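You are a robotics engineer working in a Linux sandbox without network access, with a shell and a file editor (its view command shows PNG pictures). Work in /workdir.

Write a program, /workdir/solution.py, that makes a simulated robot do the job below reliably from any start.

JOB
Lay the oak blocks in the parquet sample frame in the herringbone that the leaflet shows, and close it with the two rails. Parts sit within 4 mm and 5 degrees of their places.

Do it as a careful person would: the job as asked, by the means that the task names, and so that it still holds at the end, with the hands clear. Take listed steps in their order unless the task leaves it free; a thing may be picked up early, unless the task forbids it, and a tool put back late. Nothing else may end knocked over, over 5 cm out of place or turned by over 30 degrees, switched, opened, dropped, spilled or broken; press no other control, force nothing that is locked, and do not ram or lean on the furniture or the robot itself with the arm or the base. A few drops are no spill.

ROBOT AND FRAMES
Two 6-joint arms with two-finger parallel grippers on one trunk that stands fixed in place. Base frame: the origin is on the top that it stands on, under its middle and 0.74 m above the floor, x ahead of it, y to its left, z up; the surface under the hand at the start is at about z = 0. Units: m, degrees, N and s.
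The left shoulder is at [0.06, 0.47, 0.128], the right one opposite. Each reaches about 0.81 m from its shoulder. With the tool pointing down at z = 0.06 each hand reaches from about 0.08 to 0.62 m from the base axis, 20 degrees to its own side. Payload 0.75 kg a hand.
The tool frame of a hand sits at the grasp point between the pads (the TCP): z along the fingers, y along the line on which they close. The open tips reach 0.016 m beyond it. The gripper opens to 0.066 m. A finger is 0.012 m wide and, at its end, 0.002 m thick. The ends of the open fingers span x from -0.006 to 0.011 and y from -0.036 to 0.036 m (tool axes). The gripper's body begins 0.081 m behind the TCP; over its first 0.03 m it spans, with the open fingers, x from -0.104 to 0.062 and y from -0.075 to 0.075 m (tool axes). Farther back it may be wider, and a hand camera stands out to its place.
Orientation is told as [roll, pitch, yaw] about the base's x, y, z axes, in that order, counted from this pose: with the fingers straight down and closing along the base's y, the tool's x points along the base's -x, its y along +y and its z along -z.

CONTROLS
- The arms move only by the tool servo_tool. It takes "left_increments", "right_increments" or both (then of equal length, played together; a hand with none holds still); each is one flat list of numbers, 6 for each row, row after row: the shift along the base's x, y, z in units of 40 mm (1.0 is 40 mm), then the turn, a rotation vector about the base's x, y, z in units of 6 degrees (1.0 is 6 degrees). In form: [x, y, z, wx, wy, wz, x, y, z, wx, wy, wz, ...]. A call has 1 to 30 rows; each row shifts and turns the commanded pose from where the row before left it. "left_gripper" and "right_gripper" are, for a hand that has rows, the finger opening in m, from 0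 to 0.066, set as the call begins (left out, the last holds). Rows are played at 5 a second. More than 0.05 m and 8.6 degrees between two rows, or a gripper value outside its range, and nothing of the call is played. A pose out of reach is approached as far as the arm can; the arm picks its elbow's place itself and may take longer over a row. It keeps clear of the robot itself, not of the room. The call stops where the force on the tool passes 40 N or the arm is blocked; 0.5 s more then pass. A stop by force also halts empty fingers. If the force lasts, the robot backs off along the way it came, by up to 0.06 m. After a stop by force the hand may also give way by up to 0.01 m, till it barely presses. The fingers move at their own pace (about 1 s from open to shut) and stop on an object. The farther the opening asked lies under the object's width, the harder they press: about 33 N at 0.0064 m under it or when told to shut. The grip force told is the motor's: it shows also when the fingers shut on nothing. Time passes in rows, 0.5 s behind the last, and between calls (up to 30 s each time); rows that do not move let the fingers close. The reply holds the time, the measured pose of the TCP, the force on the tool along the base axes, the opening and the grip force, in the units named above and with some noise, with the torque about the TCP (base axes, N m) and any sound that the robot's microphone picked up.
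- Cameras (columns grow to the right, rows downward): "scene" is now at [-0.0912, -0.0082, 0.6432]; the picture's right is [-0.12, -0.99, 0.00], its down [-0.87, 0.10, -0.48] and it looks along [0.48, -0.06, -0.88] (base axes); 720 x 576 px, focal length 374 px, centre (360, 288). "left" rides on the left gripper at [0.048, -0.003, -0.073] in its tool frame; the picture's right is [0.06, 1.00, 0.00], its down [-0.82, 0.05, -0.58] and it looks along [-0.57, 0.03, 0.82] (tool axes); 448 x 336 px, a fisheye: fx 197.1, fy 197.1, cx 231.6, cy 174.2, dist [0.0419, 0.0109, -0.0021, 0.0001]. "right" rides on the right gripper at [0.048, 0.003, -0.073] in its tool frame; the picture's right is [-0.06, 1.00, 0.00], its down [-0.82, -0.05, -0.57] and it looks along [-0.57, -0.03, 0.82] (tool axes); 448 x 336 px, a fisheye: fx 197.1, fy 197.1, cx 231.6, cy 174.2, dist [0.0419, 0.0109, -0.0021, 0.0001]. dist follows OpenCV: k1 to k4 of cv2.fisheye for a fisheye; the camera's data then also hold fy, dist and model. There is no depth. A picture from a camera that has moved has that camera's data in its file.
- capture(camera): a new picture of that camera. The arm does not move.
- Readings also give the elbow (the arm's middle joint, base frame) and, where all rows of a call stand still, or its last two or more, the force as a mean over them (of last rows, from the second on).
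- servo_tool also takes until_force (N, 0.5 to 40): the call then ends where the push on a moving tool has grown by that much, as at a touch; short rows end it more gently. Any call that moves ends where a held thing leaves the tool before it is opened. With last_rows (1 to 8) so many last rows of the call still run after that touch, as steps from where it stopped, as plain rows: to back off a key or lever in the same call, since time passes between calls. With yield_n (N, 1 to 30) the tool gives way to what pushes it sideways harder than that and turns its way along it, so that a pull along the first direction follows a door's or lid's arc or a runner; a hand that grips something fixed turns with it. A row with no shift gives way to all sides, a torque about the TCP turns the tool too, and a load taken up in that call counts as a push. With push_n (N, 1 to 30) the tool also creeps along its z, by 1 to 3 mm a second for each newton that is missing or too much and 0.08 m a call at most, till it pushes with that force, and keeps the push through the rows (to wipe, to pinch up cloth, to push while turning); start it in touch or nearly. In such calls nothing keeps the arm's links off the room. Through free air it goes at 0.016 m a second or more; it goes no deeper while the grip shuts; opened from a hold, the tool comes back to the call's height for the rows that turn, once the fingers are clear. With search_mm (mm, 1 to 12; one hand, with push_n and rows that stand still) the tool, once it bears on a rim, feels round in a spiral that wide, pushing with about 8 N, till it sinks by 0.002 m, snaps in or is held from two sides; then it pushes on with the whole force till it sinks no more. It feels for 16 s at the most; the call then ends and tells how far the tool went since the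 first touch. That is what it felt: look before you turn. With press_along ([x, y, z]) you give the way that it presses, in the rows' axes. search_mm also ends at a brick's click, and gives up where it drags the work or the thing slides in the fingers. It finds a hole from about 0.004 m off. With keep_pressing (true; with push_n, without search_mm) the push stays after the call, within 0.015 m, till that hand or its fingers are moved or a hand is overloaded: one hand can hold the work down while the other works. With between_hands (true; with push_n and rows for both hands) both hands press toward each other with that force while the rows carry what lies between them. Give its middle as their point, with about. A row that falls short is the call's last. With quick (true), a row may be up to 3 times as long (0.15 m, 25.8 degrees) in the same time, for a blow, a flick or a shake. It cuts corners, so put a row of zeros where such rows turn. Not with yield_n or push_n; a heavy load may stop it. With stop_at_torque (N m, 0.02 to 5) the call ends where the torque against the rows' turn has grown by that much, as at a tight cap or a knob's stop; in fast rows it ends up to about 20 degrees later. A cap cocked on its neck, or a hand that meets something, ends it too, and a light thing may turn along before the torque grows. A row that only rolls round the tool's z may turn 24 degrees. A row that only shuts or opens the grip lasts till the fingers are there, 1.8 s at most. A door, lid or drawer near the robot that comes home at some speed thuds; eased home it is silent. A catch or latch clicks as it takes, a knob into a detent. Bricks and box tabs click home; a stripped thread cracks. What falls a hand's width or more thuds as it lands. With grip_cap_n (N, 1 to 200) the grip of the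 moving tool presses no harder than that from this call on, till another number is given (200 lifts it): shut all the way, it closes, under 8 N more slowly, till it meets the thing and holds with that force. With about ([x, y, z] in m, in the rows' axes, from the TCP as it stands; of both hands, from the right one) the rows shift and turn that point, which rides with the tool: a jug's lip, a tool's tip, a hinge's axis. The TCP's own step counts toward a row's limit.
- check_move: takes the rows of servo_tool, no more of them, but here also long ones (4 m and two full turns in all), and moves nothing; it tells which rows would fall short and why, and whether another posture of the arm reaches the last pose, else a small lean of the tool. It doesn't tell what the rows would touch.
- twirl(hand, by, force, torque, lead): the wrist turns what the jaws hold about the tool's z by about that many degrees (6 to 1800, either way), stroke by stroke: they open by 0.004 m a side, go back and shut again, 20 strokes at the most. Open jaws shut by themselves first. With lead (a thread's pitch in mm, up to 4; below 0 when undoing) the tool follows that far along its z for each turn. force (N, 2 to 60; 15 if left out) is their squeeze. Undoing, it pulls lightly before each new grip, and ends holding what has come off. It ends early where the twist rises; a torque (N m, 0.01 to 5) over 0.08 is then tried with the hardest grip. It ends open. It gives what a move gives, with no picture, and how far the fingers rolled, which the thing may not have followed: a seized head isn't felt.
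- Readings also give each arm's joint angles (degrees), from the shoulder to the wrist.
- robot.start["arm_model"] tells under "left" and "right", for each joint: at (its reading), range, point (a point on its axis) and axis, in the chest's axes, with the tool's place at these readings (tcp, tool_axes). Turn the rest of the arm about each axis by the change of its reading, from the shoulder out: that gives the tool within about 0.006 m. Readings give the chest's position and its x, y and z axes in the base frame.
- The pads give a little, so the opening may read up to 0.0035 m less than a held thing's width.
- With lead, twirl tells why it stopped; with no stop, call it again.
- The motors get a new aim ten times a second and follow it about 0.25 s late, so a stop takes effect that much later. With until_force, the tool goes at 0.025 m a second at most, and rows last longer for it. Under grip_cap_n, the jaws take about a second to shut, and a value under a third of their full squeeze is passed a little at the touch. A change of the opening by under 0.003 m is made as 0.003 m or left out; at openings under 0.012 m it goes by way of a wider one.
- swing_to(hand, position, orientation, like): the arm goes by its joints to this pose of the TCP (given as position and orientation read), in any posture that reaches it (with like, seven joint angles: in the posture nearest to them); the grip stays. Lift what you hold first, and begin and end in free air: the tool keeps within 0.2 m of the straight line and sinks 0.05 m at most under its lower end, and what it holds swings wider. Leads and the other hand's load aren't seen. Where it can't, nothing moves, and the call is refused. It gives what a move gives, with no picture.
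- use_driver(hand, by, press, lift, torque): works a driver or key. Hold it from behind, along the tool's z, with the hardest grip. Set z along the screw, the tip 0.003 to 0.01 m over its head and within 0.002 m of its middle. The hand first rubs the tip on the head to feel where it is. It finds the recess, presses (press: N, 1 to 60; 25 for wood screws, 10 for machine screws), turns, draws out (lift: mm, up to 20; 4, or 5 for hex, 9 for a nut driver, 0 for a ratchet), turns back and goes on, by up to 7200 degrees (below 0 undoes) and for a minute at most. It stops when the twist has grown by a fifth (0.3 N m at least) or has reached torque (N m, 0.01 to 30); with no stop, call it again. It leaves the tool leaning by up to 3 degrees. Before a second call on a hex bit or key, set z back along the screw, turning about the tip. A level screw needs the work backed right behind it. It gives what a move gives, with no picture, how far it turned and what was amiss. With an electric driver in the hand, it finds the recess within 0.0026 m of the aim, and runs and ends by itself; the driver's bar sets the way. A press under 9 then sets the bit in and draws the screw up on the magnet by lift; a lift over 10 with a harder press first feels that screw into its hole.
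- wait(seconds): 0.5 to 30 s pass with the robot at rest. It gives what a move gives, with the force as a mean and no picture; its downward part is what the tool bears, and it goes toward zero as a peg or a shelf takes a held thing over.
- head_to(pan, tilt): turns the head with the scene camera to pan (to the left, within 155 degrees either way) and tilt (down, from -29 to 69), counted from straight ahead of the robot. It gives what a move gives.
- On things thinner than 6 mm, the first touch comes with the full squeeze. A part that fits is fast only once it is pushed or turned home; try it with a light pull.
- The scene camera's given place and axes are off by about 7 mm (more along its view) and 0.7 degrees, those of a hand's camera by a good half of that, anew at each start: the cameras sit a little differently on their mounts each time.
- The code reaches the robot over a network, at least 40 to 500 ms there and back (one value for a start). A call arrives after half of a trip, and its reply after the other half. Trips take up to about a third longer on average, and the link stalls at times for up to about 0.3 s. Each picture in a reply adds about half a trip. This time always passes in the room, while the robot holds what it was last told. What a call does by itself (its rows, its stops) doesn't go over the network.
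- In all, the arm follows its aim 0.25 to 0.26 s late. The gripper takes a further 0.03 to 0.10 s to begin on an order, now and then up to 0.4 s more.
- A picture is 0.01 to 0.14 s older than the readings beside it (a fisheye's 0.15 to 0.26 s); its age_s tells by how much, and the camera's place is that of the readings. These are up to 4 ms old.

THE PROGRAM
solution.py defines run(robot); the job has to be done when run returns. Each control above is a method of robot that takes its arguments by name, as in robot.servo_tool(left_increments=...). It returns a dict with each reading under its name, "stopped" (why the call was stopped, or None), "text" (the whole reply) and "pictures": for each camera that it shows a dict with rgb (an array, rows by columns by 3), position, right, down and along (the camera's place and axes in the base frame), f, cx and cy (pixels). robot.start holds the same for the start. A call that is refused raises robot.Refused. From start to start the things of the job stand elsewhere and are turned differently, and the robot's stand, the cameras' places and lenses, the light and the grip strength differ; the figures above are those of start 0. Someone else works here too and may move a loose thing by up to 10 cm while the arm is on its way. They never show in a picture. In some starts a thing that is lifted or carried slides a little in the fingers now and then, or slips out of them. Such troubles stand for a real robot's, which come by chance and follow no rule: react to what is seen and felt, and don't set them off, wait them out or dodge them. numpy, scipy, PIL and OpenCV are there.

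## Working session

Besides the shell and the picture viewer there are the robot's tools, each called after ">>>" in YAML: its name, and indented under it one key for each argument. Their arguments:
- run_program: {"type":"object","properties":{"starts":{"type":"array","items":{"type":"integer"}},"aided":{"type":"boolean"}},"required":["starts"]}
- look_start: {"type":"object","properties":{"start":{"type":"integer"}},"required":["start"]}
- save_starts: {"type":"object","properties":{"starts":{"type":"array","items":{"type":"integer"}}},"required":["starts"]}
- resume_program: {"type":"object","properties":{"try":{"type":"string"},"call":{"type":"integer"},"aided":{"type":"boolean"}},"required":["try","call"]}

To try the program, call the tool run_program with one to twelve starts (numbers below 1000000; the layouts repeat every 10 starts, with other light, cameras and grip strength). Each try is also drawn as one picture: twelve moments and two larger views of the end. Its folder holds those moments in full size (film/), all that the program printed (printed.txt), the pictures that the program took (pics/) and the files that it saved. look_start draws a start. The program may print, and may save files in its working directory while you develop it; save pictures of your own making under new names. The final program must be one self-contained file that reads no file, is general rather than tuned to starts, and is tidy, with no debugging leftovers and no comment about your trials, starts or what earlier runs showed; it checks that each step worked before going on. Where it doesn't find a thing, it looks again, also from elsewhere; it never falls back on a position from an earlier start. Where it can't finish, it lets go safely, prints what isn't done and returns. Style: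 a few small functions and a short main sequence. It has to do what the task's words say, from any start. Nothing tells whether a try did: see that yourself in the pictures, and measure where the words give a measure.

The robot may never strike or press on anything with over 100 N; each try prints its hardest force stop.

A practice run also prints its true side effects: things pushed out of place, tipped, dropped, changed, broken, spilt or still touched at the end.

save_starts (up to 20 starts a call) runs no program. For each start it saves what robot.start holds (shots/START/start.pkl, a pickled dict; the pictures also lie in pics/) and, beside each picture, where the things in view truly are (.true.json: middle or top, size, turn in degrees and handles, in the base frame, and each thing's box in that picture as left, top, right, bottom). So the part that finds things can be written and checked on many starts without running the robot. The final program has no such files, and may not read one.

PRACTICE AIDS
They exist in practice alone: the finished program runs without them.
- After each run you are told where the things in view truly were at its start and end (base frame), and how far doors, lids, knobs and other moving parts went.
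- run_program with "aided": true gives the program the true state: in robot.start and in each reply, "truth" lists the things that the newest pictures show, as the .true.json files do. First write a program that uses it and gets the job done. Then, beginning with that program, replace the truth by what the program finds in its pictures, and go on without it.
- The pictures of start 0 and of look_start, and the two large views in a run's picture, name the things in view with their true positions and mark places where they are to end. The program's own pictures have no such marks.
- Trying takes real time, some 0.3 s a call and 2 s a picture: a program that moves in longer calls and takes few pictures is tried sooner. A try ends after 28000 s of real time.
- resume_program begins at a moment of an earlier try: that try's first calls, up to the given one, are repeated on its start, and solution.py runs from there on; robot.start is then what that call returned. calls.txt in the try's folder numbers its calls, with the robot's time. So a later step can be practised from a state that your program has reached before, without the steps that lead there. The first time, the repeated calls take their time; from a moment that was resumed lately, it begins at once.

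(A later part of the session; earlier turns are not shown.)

```bash
cd /workdir; ls -R runs/003_start1 | head -60; cut -c1-600 runs/003_start1/printed.txt | head -12; cat runs/003_start1/calls.txt | cut -c1-200; python3 -c "
import pickle
L=pickle.load(open('runs/003_start1/log.pkl','rb'))
print(L[0][3]['text'])
for l in L[2:]:
    if l[0]=='right': print(l[1],[t for t in l[3]['text'].split('\n') if not t.startswith(('left','chest','head','right_wr','right_gr','right_el','right_me','truth'))])
print(L[-1][3].keys())
"
```

```text
runs/003_start1:
calls.txt
film
film.png
log.pkl
pics
printed.txt
solution.py

runs/003_start1/film:
00_0s.png
01_7s.png
02_7s.png
03_12s.png
04_12s.png
05_17s.png
06_17s.png
07_24s.png
08_24s.png
09_29s.png
10_29s.png
11_33s.png

runs/003_start1/pics:
000_left.json
000_left.png
000_right.json
000_right.png
000_scene.json
000_scene.png
005_right.json
005_right.png
007_right.json
007_right.png
010_right.json
010_right.png
012_right.json
012_right.png
015_right.json
015_right.png
017_right.json
017_right.png
019_right.json
019_right.png
022_right.json
022_right.png
024_right.json
024_right.png
026_right.json
026_right.png
029_right.json
029_right.png
031_right.json
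031_right.png
/workdir/runs/003_start1 True ['Refused', '__class__', '__delattr__', '__dict__', '__dir__', '__doc__', '__eq__', '__firstlineno__', '__format__', '__ge__', '__getattr__', '__getattribute__', '__getstate__', '__gt__', '__hash__', '__init__', '__init_subclass__', '__le__', '__lt__', '__module__', '__ne__', '__new__', '__reduce__', '__reduce_ex__', '__repr__', '__setattr__', '__sizeof__', '__static_attributes__', '__str__', '__subclasshook__', '__weakref__', '_answer', '_n', 'start']
[{'name': 'long light oak block', 'centre': [0.251, 0.305, 0.01], 'size': [0.126, 0.042, 0.02], 'yaw': -8.0, 'tilt': 0, 'foot_top_z': [0.0, 0.02]}, {'name': 'long light oak block', 'centre': [0.263, -0.289, 0.01], 'size': [0.126, 0.042, 0.02], 'yaw': 3.0, 'tilt': 0, 'foot_top_z': [0.0, 0.02]}, {'name': 'long light oak block', 'centre': [0.265, 0.37, 0.01], 'size': [0.126, 0.042, 0.02], 'yaw': 0.0, 'tilt': 0, 'foot_top_z': [0.0, 0.02]}, {'name': 'square light oak block', 'centre': [0.406, 0.357, 0.01], 'size': [0.042, 0.042, 0.02], 'yaw': 6.0, 'tilt': 0, 'foot_top_z': [0.0, 0.02]}, {'name': 'sq
left cmd [0.3  0.35 0.25] [0, 0, 0] got [0.3, 0.3514, 0.2496] [0.1, 0.4, 0.0] F [7.3, -3.3, 5.0] None 1.6 []
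time: 1.6
left_position: [0.3, 0.3514, 0.2496]
left_orientation: [0.1, 0.4, 0.0]
left_wrist_force: [7.3, -3.3, 5.0]
left_mean force: [7.21, -3.37, 4.6]
left_wrist_torque: [0.28, 0.27, 0.01]
left_grip_width: 0.0661
left_grasp_force: 0.0
left_joint angles: [26.2, -16.9, 0.0, 103.7, 0.1, 93.6, 26.1]
1 1.6 s servo_tool
2 3.0 s head_to
3 7.1 s servo_tool
4 7.3 s capture
5 9.4 s servo_tool
6 9.6 s capture
7 12.1 s servo_tool
8 12.4 s capture
9 14.4 s servo_tool
10 14.6 s capture
11 17.2 s servo_tool
12 17.5 s capture
13 19.3 s servo_tool
14 19.5 s capture
15 21.9 s servo_tool
16 22.2 s capture
17 23.6 s servo_tool
18 23.8 s capture
19 26.0 s servo_tool
20 26.2 s capture
21 28.6 s servo_tool
22 28.8 s capture
23 31.0 s servo_tool
24 31.2 s capture
25 32.7 s servo_tool
26 32.9 s capture
time: 1.6
left_position: [0.3, 0.3514, 0.2496]
left_orientation: [0.1, 0.4, 0.0]
left_wrist_force: [7.3, -3.3, 5.0]
left_mean force: [7.21, -3.37, 4.6]
left_wrist_torque: [0.28, 0.27, 0.01]
left_grip_width: 0.0661
left_grasp_force: 0.0
left_joint angles: [26.2, -16.9, 0.0, 103.7, 0.1, 93.6, 26.1]
left_elbow: [0.0329, 0.4831, 0.4321]
right_position: [0.3955, -0.4703, 0.2029]
right_orientation: [-0.1, 0.8, 0.0]
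right_wrist_force: [2.2, 0.3, 1.7]
right_mean force: [1.87, -0.27, 1.34]
right_wrist_torque: [0.04, 0.17, -0.03]
right_grip_width: 0.0661
right_grasp_force: 0.0
right_joint angles: [0.0, -3.7, 0.0, 99.2, -0.1, 85.4, 0.0]
right_elbow: [0.0999, -0.4699, 0.4311]
left joints allow a turn about the tool's z of: [200.0, -140.0]
chest position: [0.0001, 0.0001, 0.1281]
chest axes: [[1.0, 0.0, 0.0], [0.0, 1.0, 0.0], [0.0, 0.0, 1.0]]
head pan, tilt: [-1.4, 65.2]
[ 0.4  -0.05  0.2 ] ['time: 7.1', 'right_position: [0.3992, -0.0516, 0.1948]', 'right_orientation: [-0.9, -45.1, 0.8]', 'right_joint angles: [64.8, 22.1, 0.0, 77.1, -44.7, 66.1, 77.8]', "right joints allow a turn about the tool's z of: [90.0, -250.0]"]
[0.42 0.08 0.17] ['time: 9.4', 'right_position: [0.4179, 0.0636, 0.1682]', 'right_orientation: [-1.3, -45.4, 0.9]', 'right_joint angles: [68.1, 58.6, 0.0, 16.8, -41.7, 85.9, 63.6]', 'right hand out of reach, approached as far as the arm can: row 5 (row 5: the arm is stretched; short by 0.017 m and 0.0 degrees)', "right joints allow a turn about the tool's z of: [110.0, -240.0]"]
[ 0.42 -0.08  0.17] ['time: 12.1', 'right_position: [0.4174, -0.0956, 0.1614]', 'right_orientation: [-1.9, -44.6, 1.2]', 'right_joint angles: [60.2, 18.2, 0.0, 89.4, -47.0, 57.8, 80.6]', "right joints allow a turn about the tool's z of: [90.0, -250.0]"]
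[ 0.42 -0.    0.1 ] ['time: 14.4', 'right_position: [0.4151, -0.0199, 0.0987]', 'right_orientation: [-1.1, -45.0, 0.8]', 'right_joint angles: [64.7, 34.2, 0.0, 75.8, -48.8, 58.7, 86.5]', "right joints allow a turn about the tool's z of: [80.0, -260.0]"]
[0.36 0.   0.15] ['time: 17.2', 'right_position: [0.3581, -0.017, 0.1498]', 'right_orientation: [-0.9, -0.3, 0.1]', 'right_joint angles: [56.9, 42.7, 0.0, 39.4, -0.8, 98.6, 56.7]', "right joints allow a turn about the tool's z of: [110.0, -230.0]"]
[0.33 0.   0.08] ['time: 19.3', 'right_position: [0.3276, -0.0204, 0.0694]', 'right_orientation: [-2.0, 0.3, 0.2]', 'right_joint angles: [59.5, 38.9, 0.0, 61.7, -0.8, 81.3, 59.4]', "right joints allow a turn about the tool's z of: [110.0, -230.0]"]
[ 0.24 -0.13  0.05] ['time: 21.9', 'right_position: [0.2384, -0.1488, 0.0509]', 'right_orientation: [-1.4, -0.1, 0.2]', 'right_joint angles: [61.3, 11.4, 0.0, 110.8, -0.9, 59.0, 61.6]', "right joints allow a turn about the tool's z of: [110.0, -230.0]"]
[ 0.22 -0.13  0.04] ['time: 23.6', 'right_position: [0.2179, -0.1502, 0.0413]', 'right_orientation: [-1.4, -0.2, 0.2]', 'right_joint angles: [64.1, 10.7, 0.0, 114.1, -0.9, 56.5, 64.3]', "right joints allow a turn about the tool's z of: [110.0, -240.0]"]
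[ 0.36 -0.13  0.05] ['time: 26.0', 'right_position: [0.3568, -0.1483, 0.0525]', 'right_orientation: [-0.7, -0.2, 0.0]', 'right_joint angles: [47.6, 22.3, 0.0, 93.5, -0.7, 64.6, 47.8]', "right joints allow a turn about the tool's z of: [120.0, -220.0]"]
[0.36 0.13 0.05] ['time: 28.6', 'right_position: [0.3573, 0.0405, 0.0482]', 'right_orientation: [-1.0, -0.3, 0.1]', 'right_joint angles: [60.0, 64.5, 0.0, 16.9, -0.7, 99.2, 59.8]', 'right hand out of reach, approached as far as the arm can: row 7 (row 7: the arm is stretched; short by 0.012 m and 0.0 degrees)', "right joints allow a turn about the tool's z of: [110.0, -230.0]"]
[0.22 0.13 0.05] ['time: 31.0', 'right_position: [0.2159, 0.0397, 0.0375]', 'right_orientation: [-2.1, -0.2, 0.3]', 'right_joint angles: [73.3, 43.0, 0.0, 60.4, -0.8, 78.6, 73.1]', "right joints allow a turn about the tool's z of: [100.0, -240.0]"]
[0.18  0.222 0.05 ] ['time: 32.7', 'right_position: [0.1897, 0.1055, 0.0488]', 'right_orientation: [-1.1, -0.6, 0.1]', 'right_joint angles: [77.6, 65.1, 0.0, 15.6, -0.8, 100.2, 77.3]', 'right hand out of reach, approached as far as the arm can: row 3 (row 3: joint 2 at its end (1 is at the shoulder); short by 0.005 m and 0.0 degrees)', "right joints allow a turn about the tool's z of: [90.0, -250.0]"]
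dict_keys(['stopped', 'text', 'taken', 'truth', 'pictures'])
```

```bash
cd /workdir; cat > tmp/grid.py <<'E'
import cv2, numpy as np, sys
# usage: grid.py out cols scale [rot] files...
out,cols,sc=sys.argv[1],int(sys.argv[2]),float(sys.argv[3]); fs=sys.argv[4:]
rot=False
if fs[0]=='rot': rot=True; fs=fs[1:]
ims=[]
for f in fs:
    im=cv2.imread(f)
    if rot: im=im[::-1,::-1].copy()
    im=cv2.resize(im,None,fx=sc,fy=sc,interpolation=cv2.INTER_CUBIC if sc>1 else cv2.INTER_AREA)
    cv2.putText(im,f.split('/')[-1][:-4],(3,14),0,0.5,(0,255,255),1)
    ims.append(im)
h=max(i.shape[0] for i in ims);w=max(i.shape[1] for i in ims)
ims=[np.pad(i,((0,h-i.shape[0]),(0,w-i.shape[1]),(0,0))) for i in ims]
while len(ims)%cols: ims.append(np.zeros_like(ims[0]))
cv2.imwrite(out,np.vstack([np.hstack(ims[i:i+cols]) for i in range(0,len(ims),cols)]))
E
P=runs/003_start1/pics; python3 tmp/grid.py tmp/a.png 2 1.7 rot $P/005_right.png $P/007_right.png $P/010_right.png $P/012_right.png;  python3 tmp/grid.py tmp/b.png 2 1.7 rot $P/015_right.png $P/017_right.png $P/019_right.png $P/029_right.png
```

```text
(no output)
```

View /workdir/tmp/a.png

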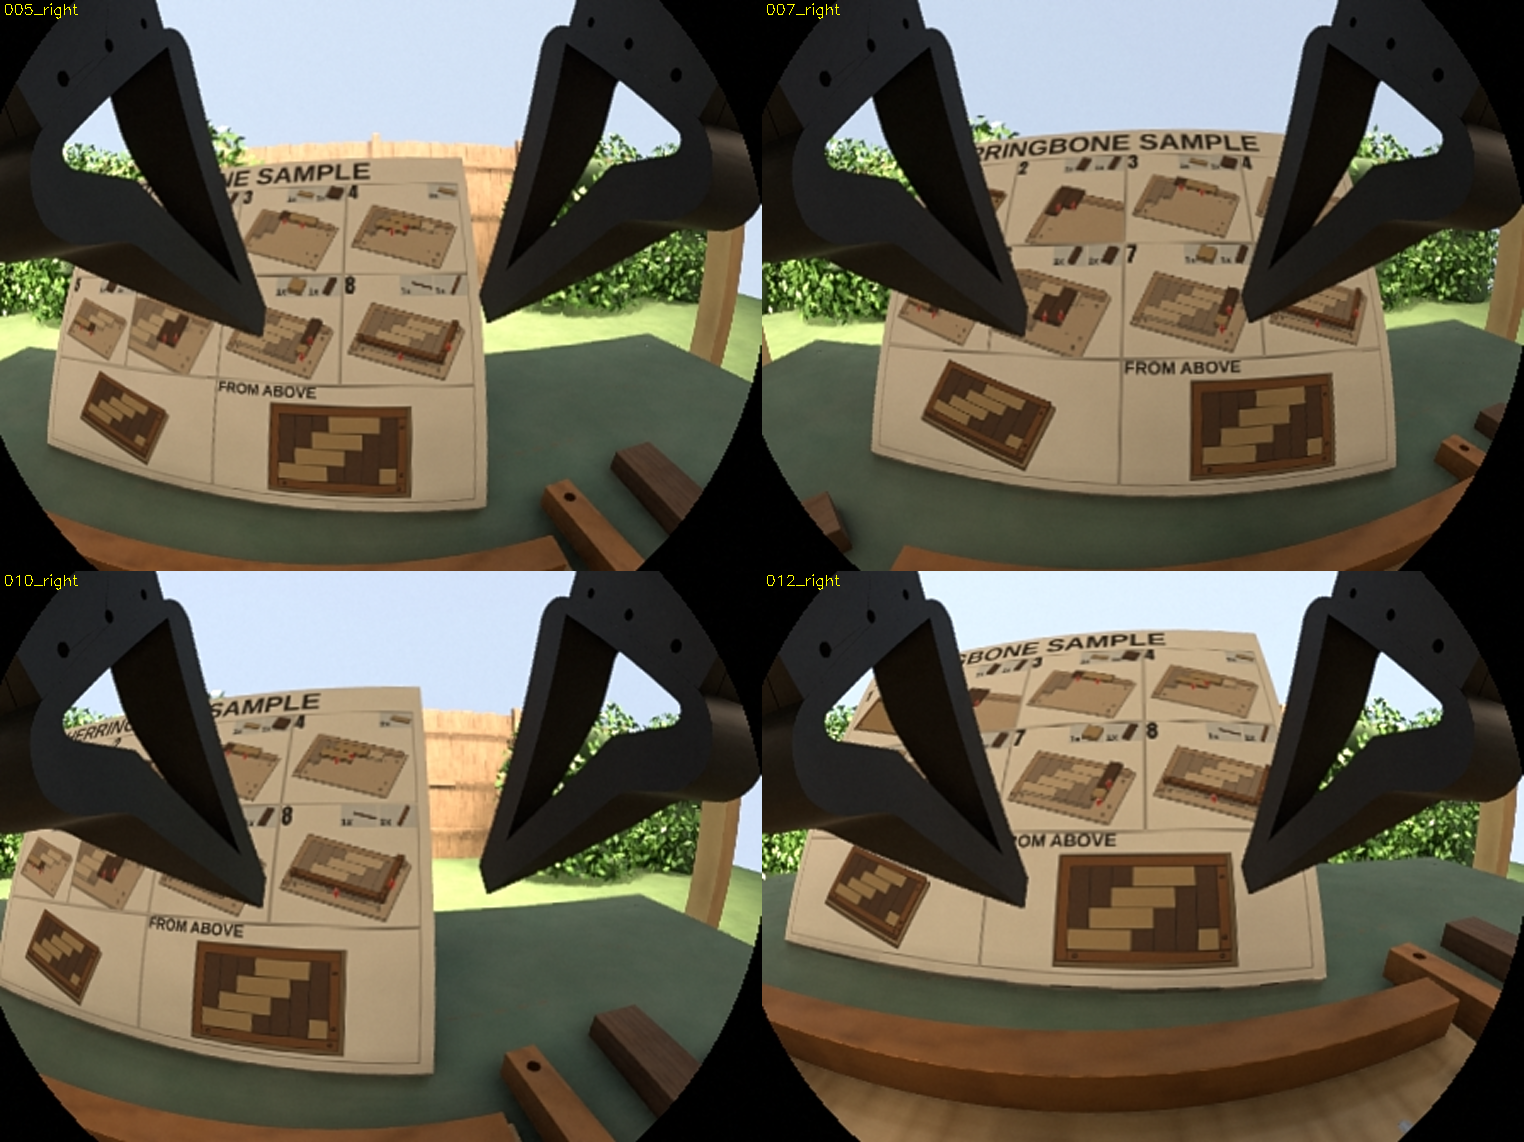

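View /workdir/tmp/b.png

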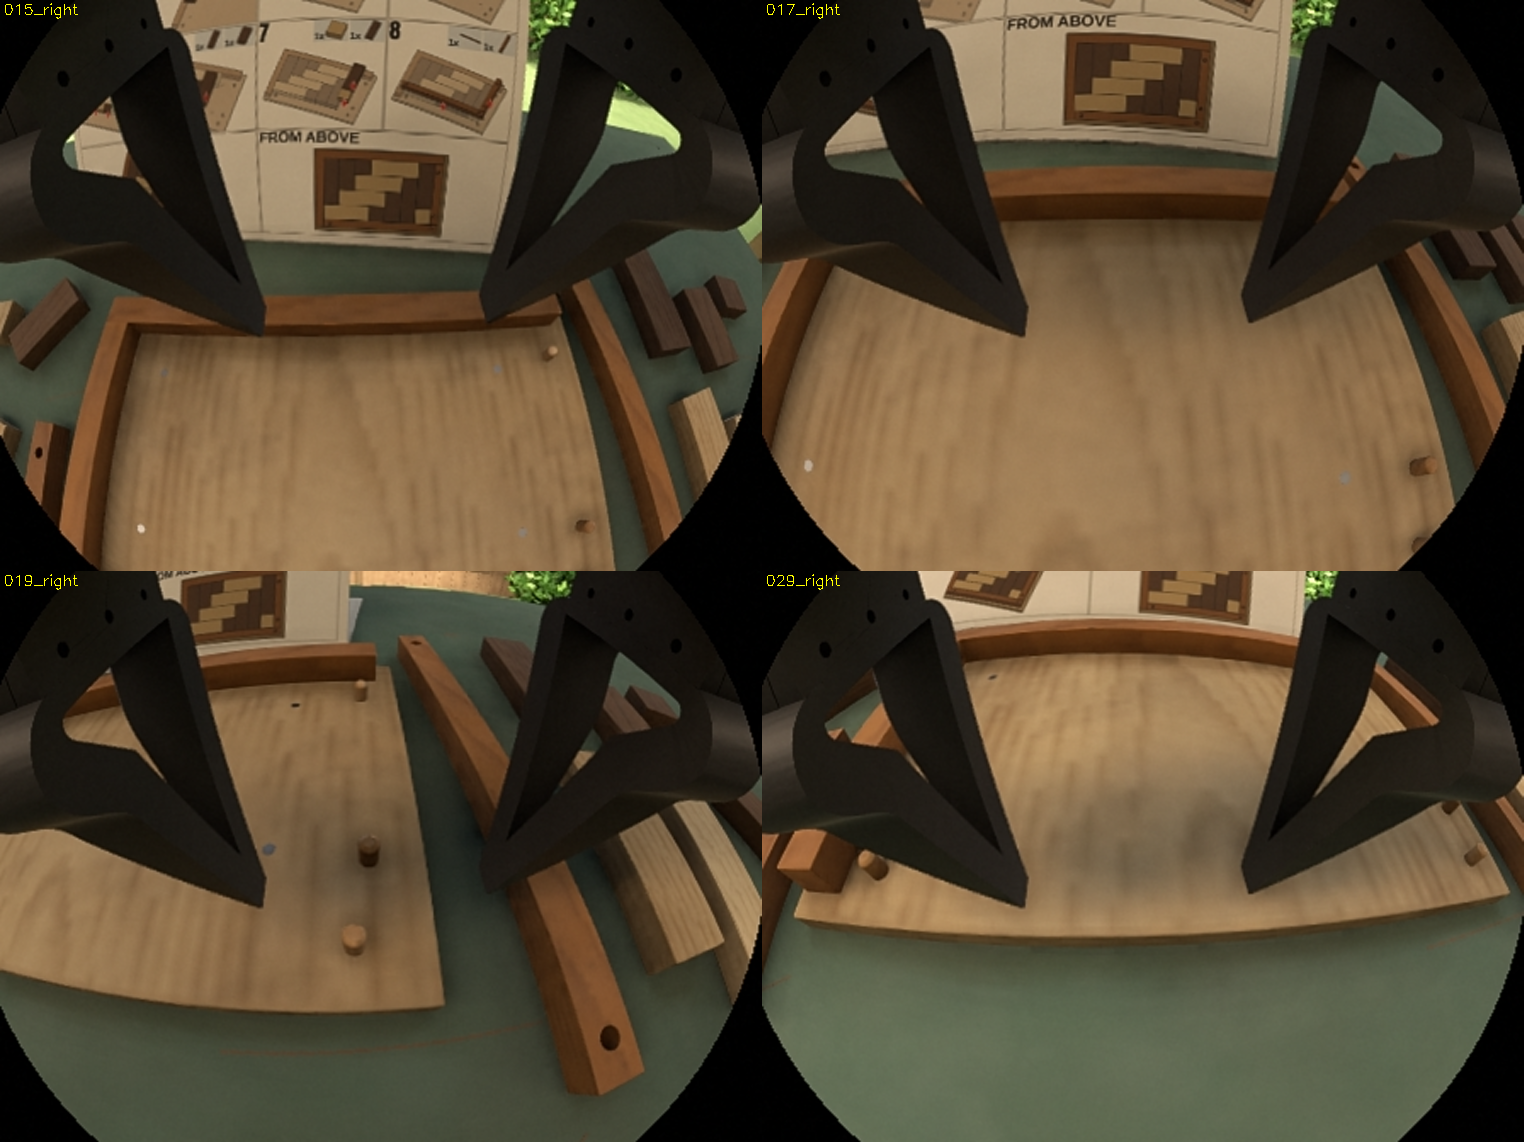

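```bash
cd /workdir
cat > tmp/exp_base.py <<'E'
import numpy as np, pickle, os, sys, time
from scipy.spatial.transform import Rotation as Rot
R0=np.diag([-1.,1,-1])
def ori(o): return Rot.from_euler('xyz',o,degrees=True).as_matrix()@R0
LOG=[]
class Arm:
    def __init__(s,robot,name):
        s.r=robot;s.n=name;s.last=robot.start
        s.p=np.array(robot.start[name+'_position']);s.R=ori(robot.start[name+'_orientation'])
    def go(s,p,o,step=0.03,hold=1,tag='',grip=None,**kw):
        p=np.array(p,float);R=ori(o)
        w=Rot.from_matrix(R@s.R.T).as_rotvec(degrees=True);d=p-s.p
        n=int(max(1,np.ceil(np.linalg.norm(d)/step),np.ceil(np.linalg.norm(w)/7)))
        rows=[np.r_[d/n/0.04,w/n/6]]*n+[np.zeros(6)]*hold
        if grip is not None: kw[s.n+'_gripper']=grip
        for i in range(0,len(rows),30):
            r=s.r.servo_tool(**{s.n+'_increments':[float(x) for x in np.ravel(rows[i:i+30])]},**kw)
        s.p=p;s.R=R;s.last=r
        print(tag,s.n,'cmd',p.round(4),o,'err',((np.array(r[s.n+'_position'])-p)*1000).round(1),(np.array(r[s.n+'_orientation'])-o).round(1),'F',r[s.n+'_wrist_force'],r['stopped'],r['time'],'REACH' if 'out of reach' in r['text'] else '')
        LOG.append(('move',s.n,p,o,r,tag))
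        return r
    def cap(s,tag=''):
        r=s.r.capture(camera=s.n);LOG.append(('cap',s.n,s.last,r['pictures'][s.n],r.get('truth'),tag))
def save(): pickle.dump(LOG,open('log.pkl','wb'))
E
cat > solution.py <<'E'
import sys; sys.path.insert(0,'/workdir/tmp')
from exp_base import *
def run(robot):
    LOG.append(('start',robot.start))
    t0=time.time()
    L=Arm(robot,'left');R=Arm(robot,'right')
    L.go([0.25,0.55,0.3],[0,0,0]);R.go([0.25,-0.55,0.3],[0,0,0])
    for pan,tilt in[(0,58),(25,58),(-25,58)]:
        robot.head_to(pan=pan,tilt=tilt);r=robot.capture(camera='scene');LOG.append(('scene',r['pictures']['scene'],r['truth']))
    for A,s in((R,-1),(L,1)):
        A.go([0.3,0.3*s,0.15],[0,0,0]);A.cap()
        A.go([0.3,0.06*s,0.15],[0,0,0]);A.cap()
        p=np.array([0.3,0.06*s,0.09]);A.go(p,[0,0,0]);A.cap()
        for ax in range(3):
            for sg in(1,-1,-1,1):
                for k in range(5):
                    p=p.copy();p[ax]+=sg*0.002;A.go(p,[0,0,0],hold=0,tag='step')
                if sg==1 or True: A.cap('step')
        for yaw in (1,2,3,2,1,0,-1,-2,-3,-2,-1,0):
            A.go(p,[0,0,yaw],hold=0,tag='yaw')
            if abs(yaw)==3 or yaw==0: A.cap('yaw')
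        for g in(0.042,0.022,0.0,0.066):
            A.go(p,[0,0,0],hold=5,grip=g,tag='grip');A.cap('grip')
        for p,o in[([0.33,0.06*s,0.1],[0,0,45]),([0.33,0.06*s,0.1],[0,0,90]),([0.25,0.0,0.07],[0,0,90]),([0.36,0.1*s,0.07],[0,0,90]),([0.33,0.06*s,0.1],[0,0,0]),([0.33,0.06*s,0.1],[0,0,-80]),([0.3,0.1*s,0.1],[10,0,0]),([0.3,0.1*s,0.1],[0,15,0]),([0.36,0.28*s,0.1],[0,0,0]),([0.4,0.42*s,0.1],[0,0,0]),([0.25,0.42*s,0.1],[0,0,0]),([0.2,0.3*s,0.1],[0,0,0])]:
            A.go(p,o);A.cap()
        A.go([0.25,0.55*s,0.3],[0,0,0])
    print('real',time.time()-t0)
    save()
E
```

```text
(no output)
```

>>> run_program:
  starts: [1,4]
  aided: true

```text
start 1: the program ran to its end; ended at 265 s after 262 calls; force stops 0; side effects: none; picture: runs/004_start1/film.png
truly, at the start (base frame, m): long light oak block middle [0.251, 0.305, 0.01], turned -8.0 degrees; long light oak block middle [0.263, -0.289, 0.01], turned 3.0 degrees; long light oak block middle [0.265, 0.37, 0.01], turned 0.0 degrees; square light oak block middle [0.406, 0.357, 0.01], turned 6.0 degrees; square dark oak block middle [0.415, -0.42, 0.01], turned -13.0 degrees; long light oak block middle [0.231, -0.35, 0.01], turned 1.0 degrees; long dark oak block middle [0.259, 0.465, 0.01], turned -21.0 degrees; short dark oak block middle [0.41, 0.277, 0.01], turned -37.0 degrees; short dark oak block middle [0.384, -0.351, 0.01], turned 0.0 degrees; long dark oak block middle [0.261, -0.465, 0.01], turned 28.0 degrees; square dark oak block middle [0.379, 0.478, 0.01], turned 34.0 degrees; long dark oak block middle [0.43, -0.283, 0.01], turned -1.0 degrees; short frame rail middle [0.238, 0.222, 0.01], turned 3.0 degrees; long frame rail middle [0.32, -0.211, 0.01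], turned 6.0 degrees
truly, at the end (base frame, m): long light oak block middle [0.251, 0.305, 0.01], turned -8.0 degrees; long light oak block middle [0.263, -0.289, 0.01], turned 3.0 degrees; long light oak block middle [0.265, 0.37, 0.01], turned 0.0 degrees; square light oak block middle [0.406, 0.357, 0.01], turned 6.0 degrees; square dark oak block middle [0.415, -0.42, 0.01], turned -13.0 degrees; long light oak block middle [0.231, -0.35, 0.01], turned 1.0 degrees; long dark oak block middle [0.259, 0.465, 0.01], turned -21.0 degrees; short dark oak block middle [0.41, 0.277, 0.01], turned -37.0 degrees; short dark oak block middle [0.384, -0.351, 0.01], turned 0.0 degrees; long dark oak block middle [0.261, -0.465, 0.01], turned 28.0 degrees; square dark oak block middle [0.379, 0.478, 0.01], turned 34.0 degrees; long dark oak block middle [0.43, -0.283, 0.01], turned -1.0 degrees; short frame rail middle [0.238, 0.222, 0.01], turned 3.0 degrees; long frame rail middle [0.32, -0.211, 0.01], turned 6.0 degrees
[0.3  0.06 0.09] [0, 0, -1] err [-2.4  2.7 -8.6] [1.3 0.2 0.4] F [-2.5, 5.5, -3.7] None 212.7 
yaw left cmd [0.3  0.06 0.09] [0, 0, -2] err [-2.2  2.6 -8.4] [1.3 0.2 0.4] F [3.1, -4.8, -2.0] None 213.6 
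yaw left cmd [0.3  0.06 0.09] [0, 0, -3] err [-2.1  2.6 -8.3] [1.2 0.3 0.3] F [2.1, -4.0, -1.7] None 214.7 
yaw left cmd [0.3  0.06 0.09] [0, 0, -2] err [-2.1  2.6 -8.2] [ 1.2  0.2 -0.3] F [3.6, -5.2, -1.1] None 216.0 
yaw left cmd [0.3  0.06 0.09] [0, 0, -1] err [-2.1  2.5 -8.1] [ 1.2  0.2 -0.3] F [0.6, 0.3, -1.1] None 216.9 
yaw left cmd [0.3  0.06 0.09] [0, 0, 0] err [-2.1  2.4 -8. ] [ 1.2  0.2 -0.3] F [-0.5, -0.7, -1.2] None 217.8 
grip left cmd [0.3  0.06 0.09] [0, 0, 0] err [-2.   2.4 -7.9] [ 1.1  0.1 -0.2] F [-0.6, -0.3, -0.3] None 220.5 
grip left cmd [0.3  0.06 0.09] [0, 0, 0] err [-1.9  2.3 -7.7] [ 1.1  0.1 -0.2] F [2.6, -5.6, 0.0] None 222.9 
grip left cmd [0.3  0.06 0.09] [0, 0, 0] err [-1.9  2.3 -7.5] [ 1.   0.1 -0.2] F [2.7, -5.8, 0.7] None 225.6 
grip left cmd [0.3  0.06 0.09] [0, 0, 0] err [-2.3  1.5 -7.2] [ 0.8  0.2 -0.2] F [-0.5, 0.1, -1.8] None 228.6 
 left cmd [0.33 0.06 0.1 ] [0, 0, 45] err [-3.3  1.2 -3.3] [ 0.5 -0.6 -0.3] F [-7.5, 10.5, -1.9] None 231.3 
 left cmd [0.33 0.06 0.1 ] [0, 0, 90] err [-3.2  1.5 -2.9] [ 0.3 -1.5 -0.3] F [-7.3, 11.7, -2.2] None 234.0 
 left cmd [0.25 0.   0.07] [0, 0, 90] err [-3.4  4.7 -3.6] [ 0.2 -2.  -0.2] F [-5.7, 13.1, 1.9] None 236.0 
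 left cmd [0.36 0.1  0.07] [0, 0, 90] err [ -2.6   2.2 -12.5] [ 1.1 -2.4  0.3] F [10.1, -13.1, -1.4] None 238.3 
 left cmd [0.33 0.06 0.1 ] [0, 0, 0] err [ -1.7   3.6 -10. ] [1.1 0.2 0.3] F [-3.6, 5.0, -3.9] None 242.2 
 left cmd [0.33 0.06 0.1 ] [0, 0, -80] err [-2.9  2.  -6.1] [-0.9  0.8  0.1] F [-5.4, 8.8, -4.0] None 245.9 
 left cmd [0.3 0.1 0.1] [10, 0, 0] err [  0.3   0.2 -10.6] [ 1.   0.4 -0.2] F [7.7, -12.8, -2.4] None 249.8 
 left cmd [0.3 0.1 0.1] [0, 15, 0] err [-0.9 -0.4 -7.4] [0.9 0.  0.4] F [4.1, -4.5, -2.3] None 251.6 
 left cmd [0.36 0.28 0.1 ] [0, 0, 0] err [-1.8 -0.2 -4.4] [0.4 0.8 0.4] F [9.7, -6.4, -0.7] None 254.3 
 left cmd [0.4  0.42 0.1 ] [0, 0, 0] err [-3.  -1.4 -4. ] [0.  0.8 0.2] F [4.1, -0.7, -0.2] None 256.6 
 left cmd [0.25 0.42 0.1 ] [0, 0, 0] err [-0.7  1.2  2.3] [-0.2 -0.2  0.2] F [7.3, -1.5, -1.5] None 259.1 
 left cmd [0.2 0.3 0.1] [0, 0, 0] err [-4.3  3.7 -0.2] [0.4 0.1 0.2] F [-3.6, 5.4, -0.9] None 261.4 
 left cmd [0.25 0.55 0.3 ] [0, 0, 0] err [-1.7 -2.2  1.8] [-0.5  0.   0.3] F [-3.9, -2.7, -7.4] None 264.9 
real 210.96399307250977

start 4: the program ran to its end; ended at 236 s after 262 calls; force stops 0; side effects: none; picture: runs/004_start4/film.png
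truly, at the start (base frame, m): long light oak block middle [0.231, 0.293, 0.01], turned -9.0 degrees; long light oak block middle [0.254, -0.272, 0.01], turned 3.0 degrees; long light oak block middle [0.22, 0.386, 0.01], turned 2.0 degrees; square light oak block middle [0.442, 0.38, 0.01], turned 17.0 degrees; square dark oak block middle [0.463, -0.431, 0.01], turned -14.0 degrees; long light oak block middle [0.199, -0.362, 0.01], turned -3.0 degrees; long dark oak block middle [0.262, 0.474, 0.01], turned -11.0 degrees; short dark oak block middle [0.383, 0.288, 0.01], turned -20.0 degrees; short dark oak block middle [0.373, -0.351, 0.01], turned 7.0 degrees; long dark oak block middle [0.239, -0.438, 0.01], turned -5.0 degrees; square dark oak block middle [0.512, 0.432, 0.01], turned 3.0 degrees; long dark oak block middle [0.429, -0.28, 0.01], turned 9.0 degrees; short frame rail middle [0.286, 0.22, 0.01], turned 0.0 degrees; long frame rail middle [0.399, -0.21, 0.01], turned 0.0 degrees
truly, at the end (base frame, m): long light oak block middle [0.231, 0.293, 0.01], turned -9.0 degrees; long light oak block middle [0.254, -0.272, 0.01], turned 3.0 degrees; long light oak block middle [0.22, 0.386, 0.01], turned 2.0 degrees; square light oak block middle [0.442, 0.38, 0.01], turned 17.0 degrees; square dark oak block middle [0.463, -0.431, 0.01], turned -14.0 degrees; long light oak block middle [0.199, -0.362, 0.01], turned -3.0 degrees; long dark oak block middle [0.262, 0.474, 0.01], turned -11.0 degrees; short dark oak block middle [0.383, 0.288, 0.01], turned -20.0 degrees; short dark oak block middle [0.373, -0.351, 0.01], turned 7.0 degrees; long dark oak block middle [0.239, -0.438, 0.01], turned -5.0 degrees; square dark oak block middle [0.512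, 0.432, 0.01], turned 3.0 degrees; long dark oak block middle [0.429, -0.28, 0.01], turned 9.0 degrees; short frame rail middle [0.286, 0.22, 0.01], turned 0.0 degrees; long frame rail middle [0.399, -0.21, 0.01], turned 0.0 degrees
87.2 
yaw left cmd [0.3  0.06 0.09] [0, 0, -1] err [-0.8  2.4 -7.5] [1.1 0.2 0.2] F [2.5, -3.6, -0.6] None 188.2 
yaw left cmd [0.3  0.06 0.09] [0, 0, -2] err [-0.8  2.4 -7.5] [1.1 0.2 0.4] F [3.3, -5.4, 0.0] None 189.1 
yaw left cmd [0.3  0.06 0.09] [0, 0, -3] err [-0.6  2.  -7.5] [1.  0.1 0.5] F [6.2, -10.7, 0.3] None 189.9 
yaw left cmd [0.3  0.06 0.09] [0, 0, -2] err [-1.3  2.1 -7.5] [ 1.   0.3 -0.3] F [0.8, -0.7, -3.2] None 190.9 
yaw left cmd [0.3  0.06 0.09] [0, 0, -1] err [-1.1  2.2 -7.4] [ 1.1  0.  -0.2] F [2.3, -2.4, -1.7] None 191.8 
yaw left cmd [0.3  0.06 0.09] [0, 0, 0] err [-1.8  2.4 -7.3] [ 1.2  0.3 -0.5] F [-1.8, 2.8, -2.0] None 192.6 
grip left cmd [0.3  0.06 0.09] [0, 0, 0] err [-1.3  1.6 -7. ] [0.9 0.1 0. ] F [4.0, -6.1, 0.4] None 195.0 
grip left cmd [0.3  0.06 0.09] [0, 0, 0] err [-1.4  2.  -6.4] [1.1 0.2 0. ] F [0.4, -2.8, 0.2] None 197.5 
grip left cmd [0.3  0.06 0.09] [0, 0, 0] err [-1.1  1.6 -6.3] [0.9 0.1 0. ] F [3.7, -6.6, 0.9] None 200.0 
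grip left cmd [0.3  0.06 0.09] [0, 0, 0] err [-1.3  1.9 -6.3] [1.  0.1 0. ] F [1.8, -2.7, 1.2] None 202.9 
 left cmd [0.33 0.06 0.1 ] [0, 0, 45] err [-1.   1.6 -3.5] [ 0.9 -0.8 -0.3] F [-4.7, 6.6, 0.3] None 205.4 
 left cmd [0.33 0.06 0.1 ] [0, 0, 90] err [-0.8  2.1 -2.9] [ 0.2 -1.7 -0.5] F [-2.5, 3.8, 0.9] None 207.8 
 left cmd [0.25 0.   0.07] [0, 0, 90] err [-1.5  4.7 -4.5] [ 0.2 -1.9 -0.2] F [-5.3, 12.2, 0.1] None 209.6 
 left cmd [0.36 0.1  0.07] [0, 0, 90] err [ -0.5   2.  -11.6] [ 1.1 -2.2  0.3] F [10.6, -12.7, -1.4] None 211.7 
 left cmd [0.33 0.06 0.1 ] [0, 0, 0] err [-0.2  3.4 -7.3] [1.2 0.2 0.4] F [-5.8, 7.9, -4.1] None 215.3 
 left cmd [0.33 0.06 0.1 ] [0, 0, -80] err [-0.8  1.8 -6.7] [-0.7  0.7  0.1] F [-5.3, 8.5, -2.5] None 218.7 
 left cmd [0.3 0.1 0.1] [10, 0, 0] err [  1.1   0.1 -10.1] [ 1.3  0.3 -0.3] F [5.5, -8.0, -3.3] None 222.2 
 left cmd [0.3 0.1 0.1] [0, 15, 0] err [ 1.9 -0.3 -8.2] [ 1.1 -0.3  0.4] F [8.8, -9.4, -0.3] None 223.8 
 left cmd [0.36 0.28 0.1 ] [0, 0, 0] err [ 0.5 -1.  -4.5] [0.6 0.9 0.4] F [9.4, -6.3, -0.3] None 226.2 
 left cmd [0.4  0.42 0.1 ] [0, 0, 0] err [-1.5 -0.6 -1.2] [0.  0.5 0.2] F [5.5, -0.1, 1.2] None 228.3 
 left cmd [0.25 0.42 0.1 ] [0, 0, 0] err [ 2.1 -1.8  2.5] [-0.1 -0.2  0. ] F [8.7, -0.6, -0.1] None 230.5 
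 left cmd [0.2 0.3 0.1] [0, 0, 0] err [-3.6  4.3 -0.6] [ 0.6  0.1 -0.1] F [-3.2, 6.2, -0.8] None 232.5 
 left cmd [0.25 0.55 0.3 ] [0, 0, 0] err [-1.2 -1.3 -1.8] [-0.3  0.   0. ] F [-4.4, -1.9, -7.7] None 235.8 
real 197.92977952957153
```

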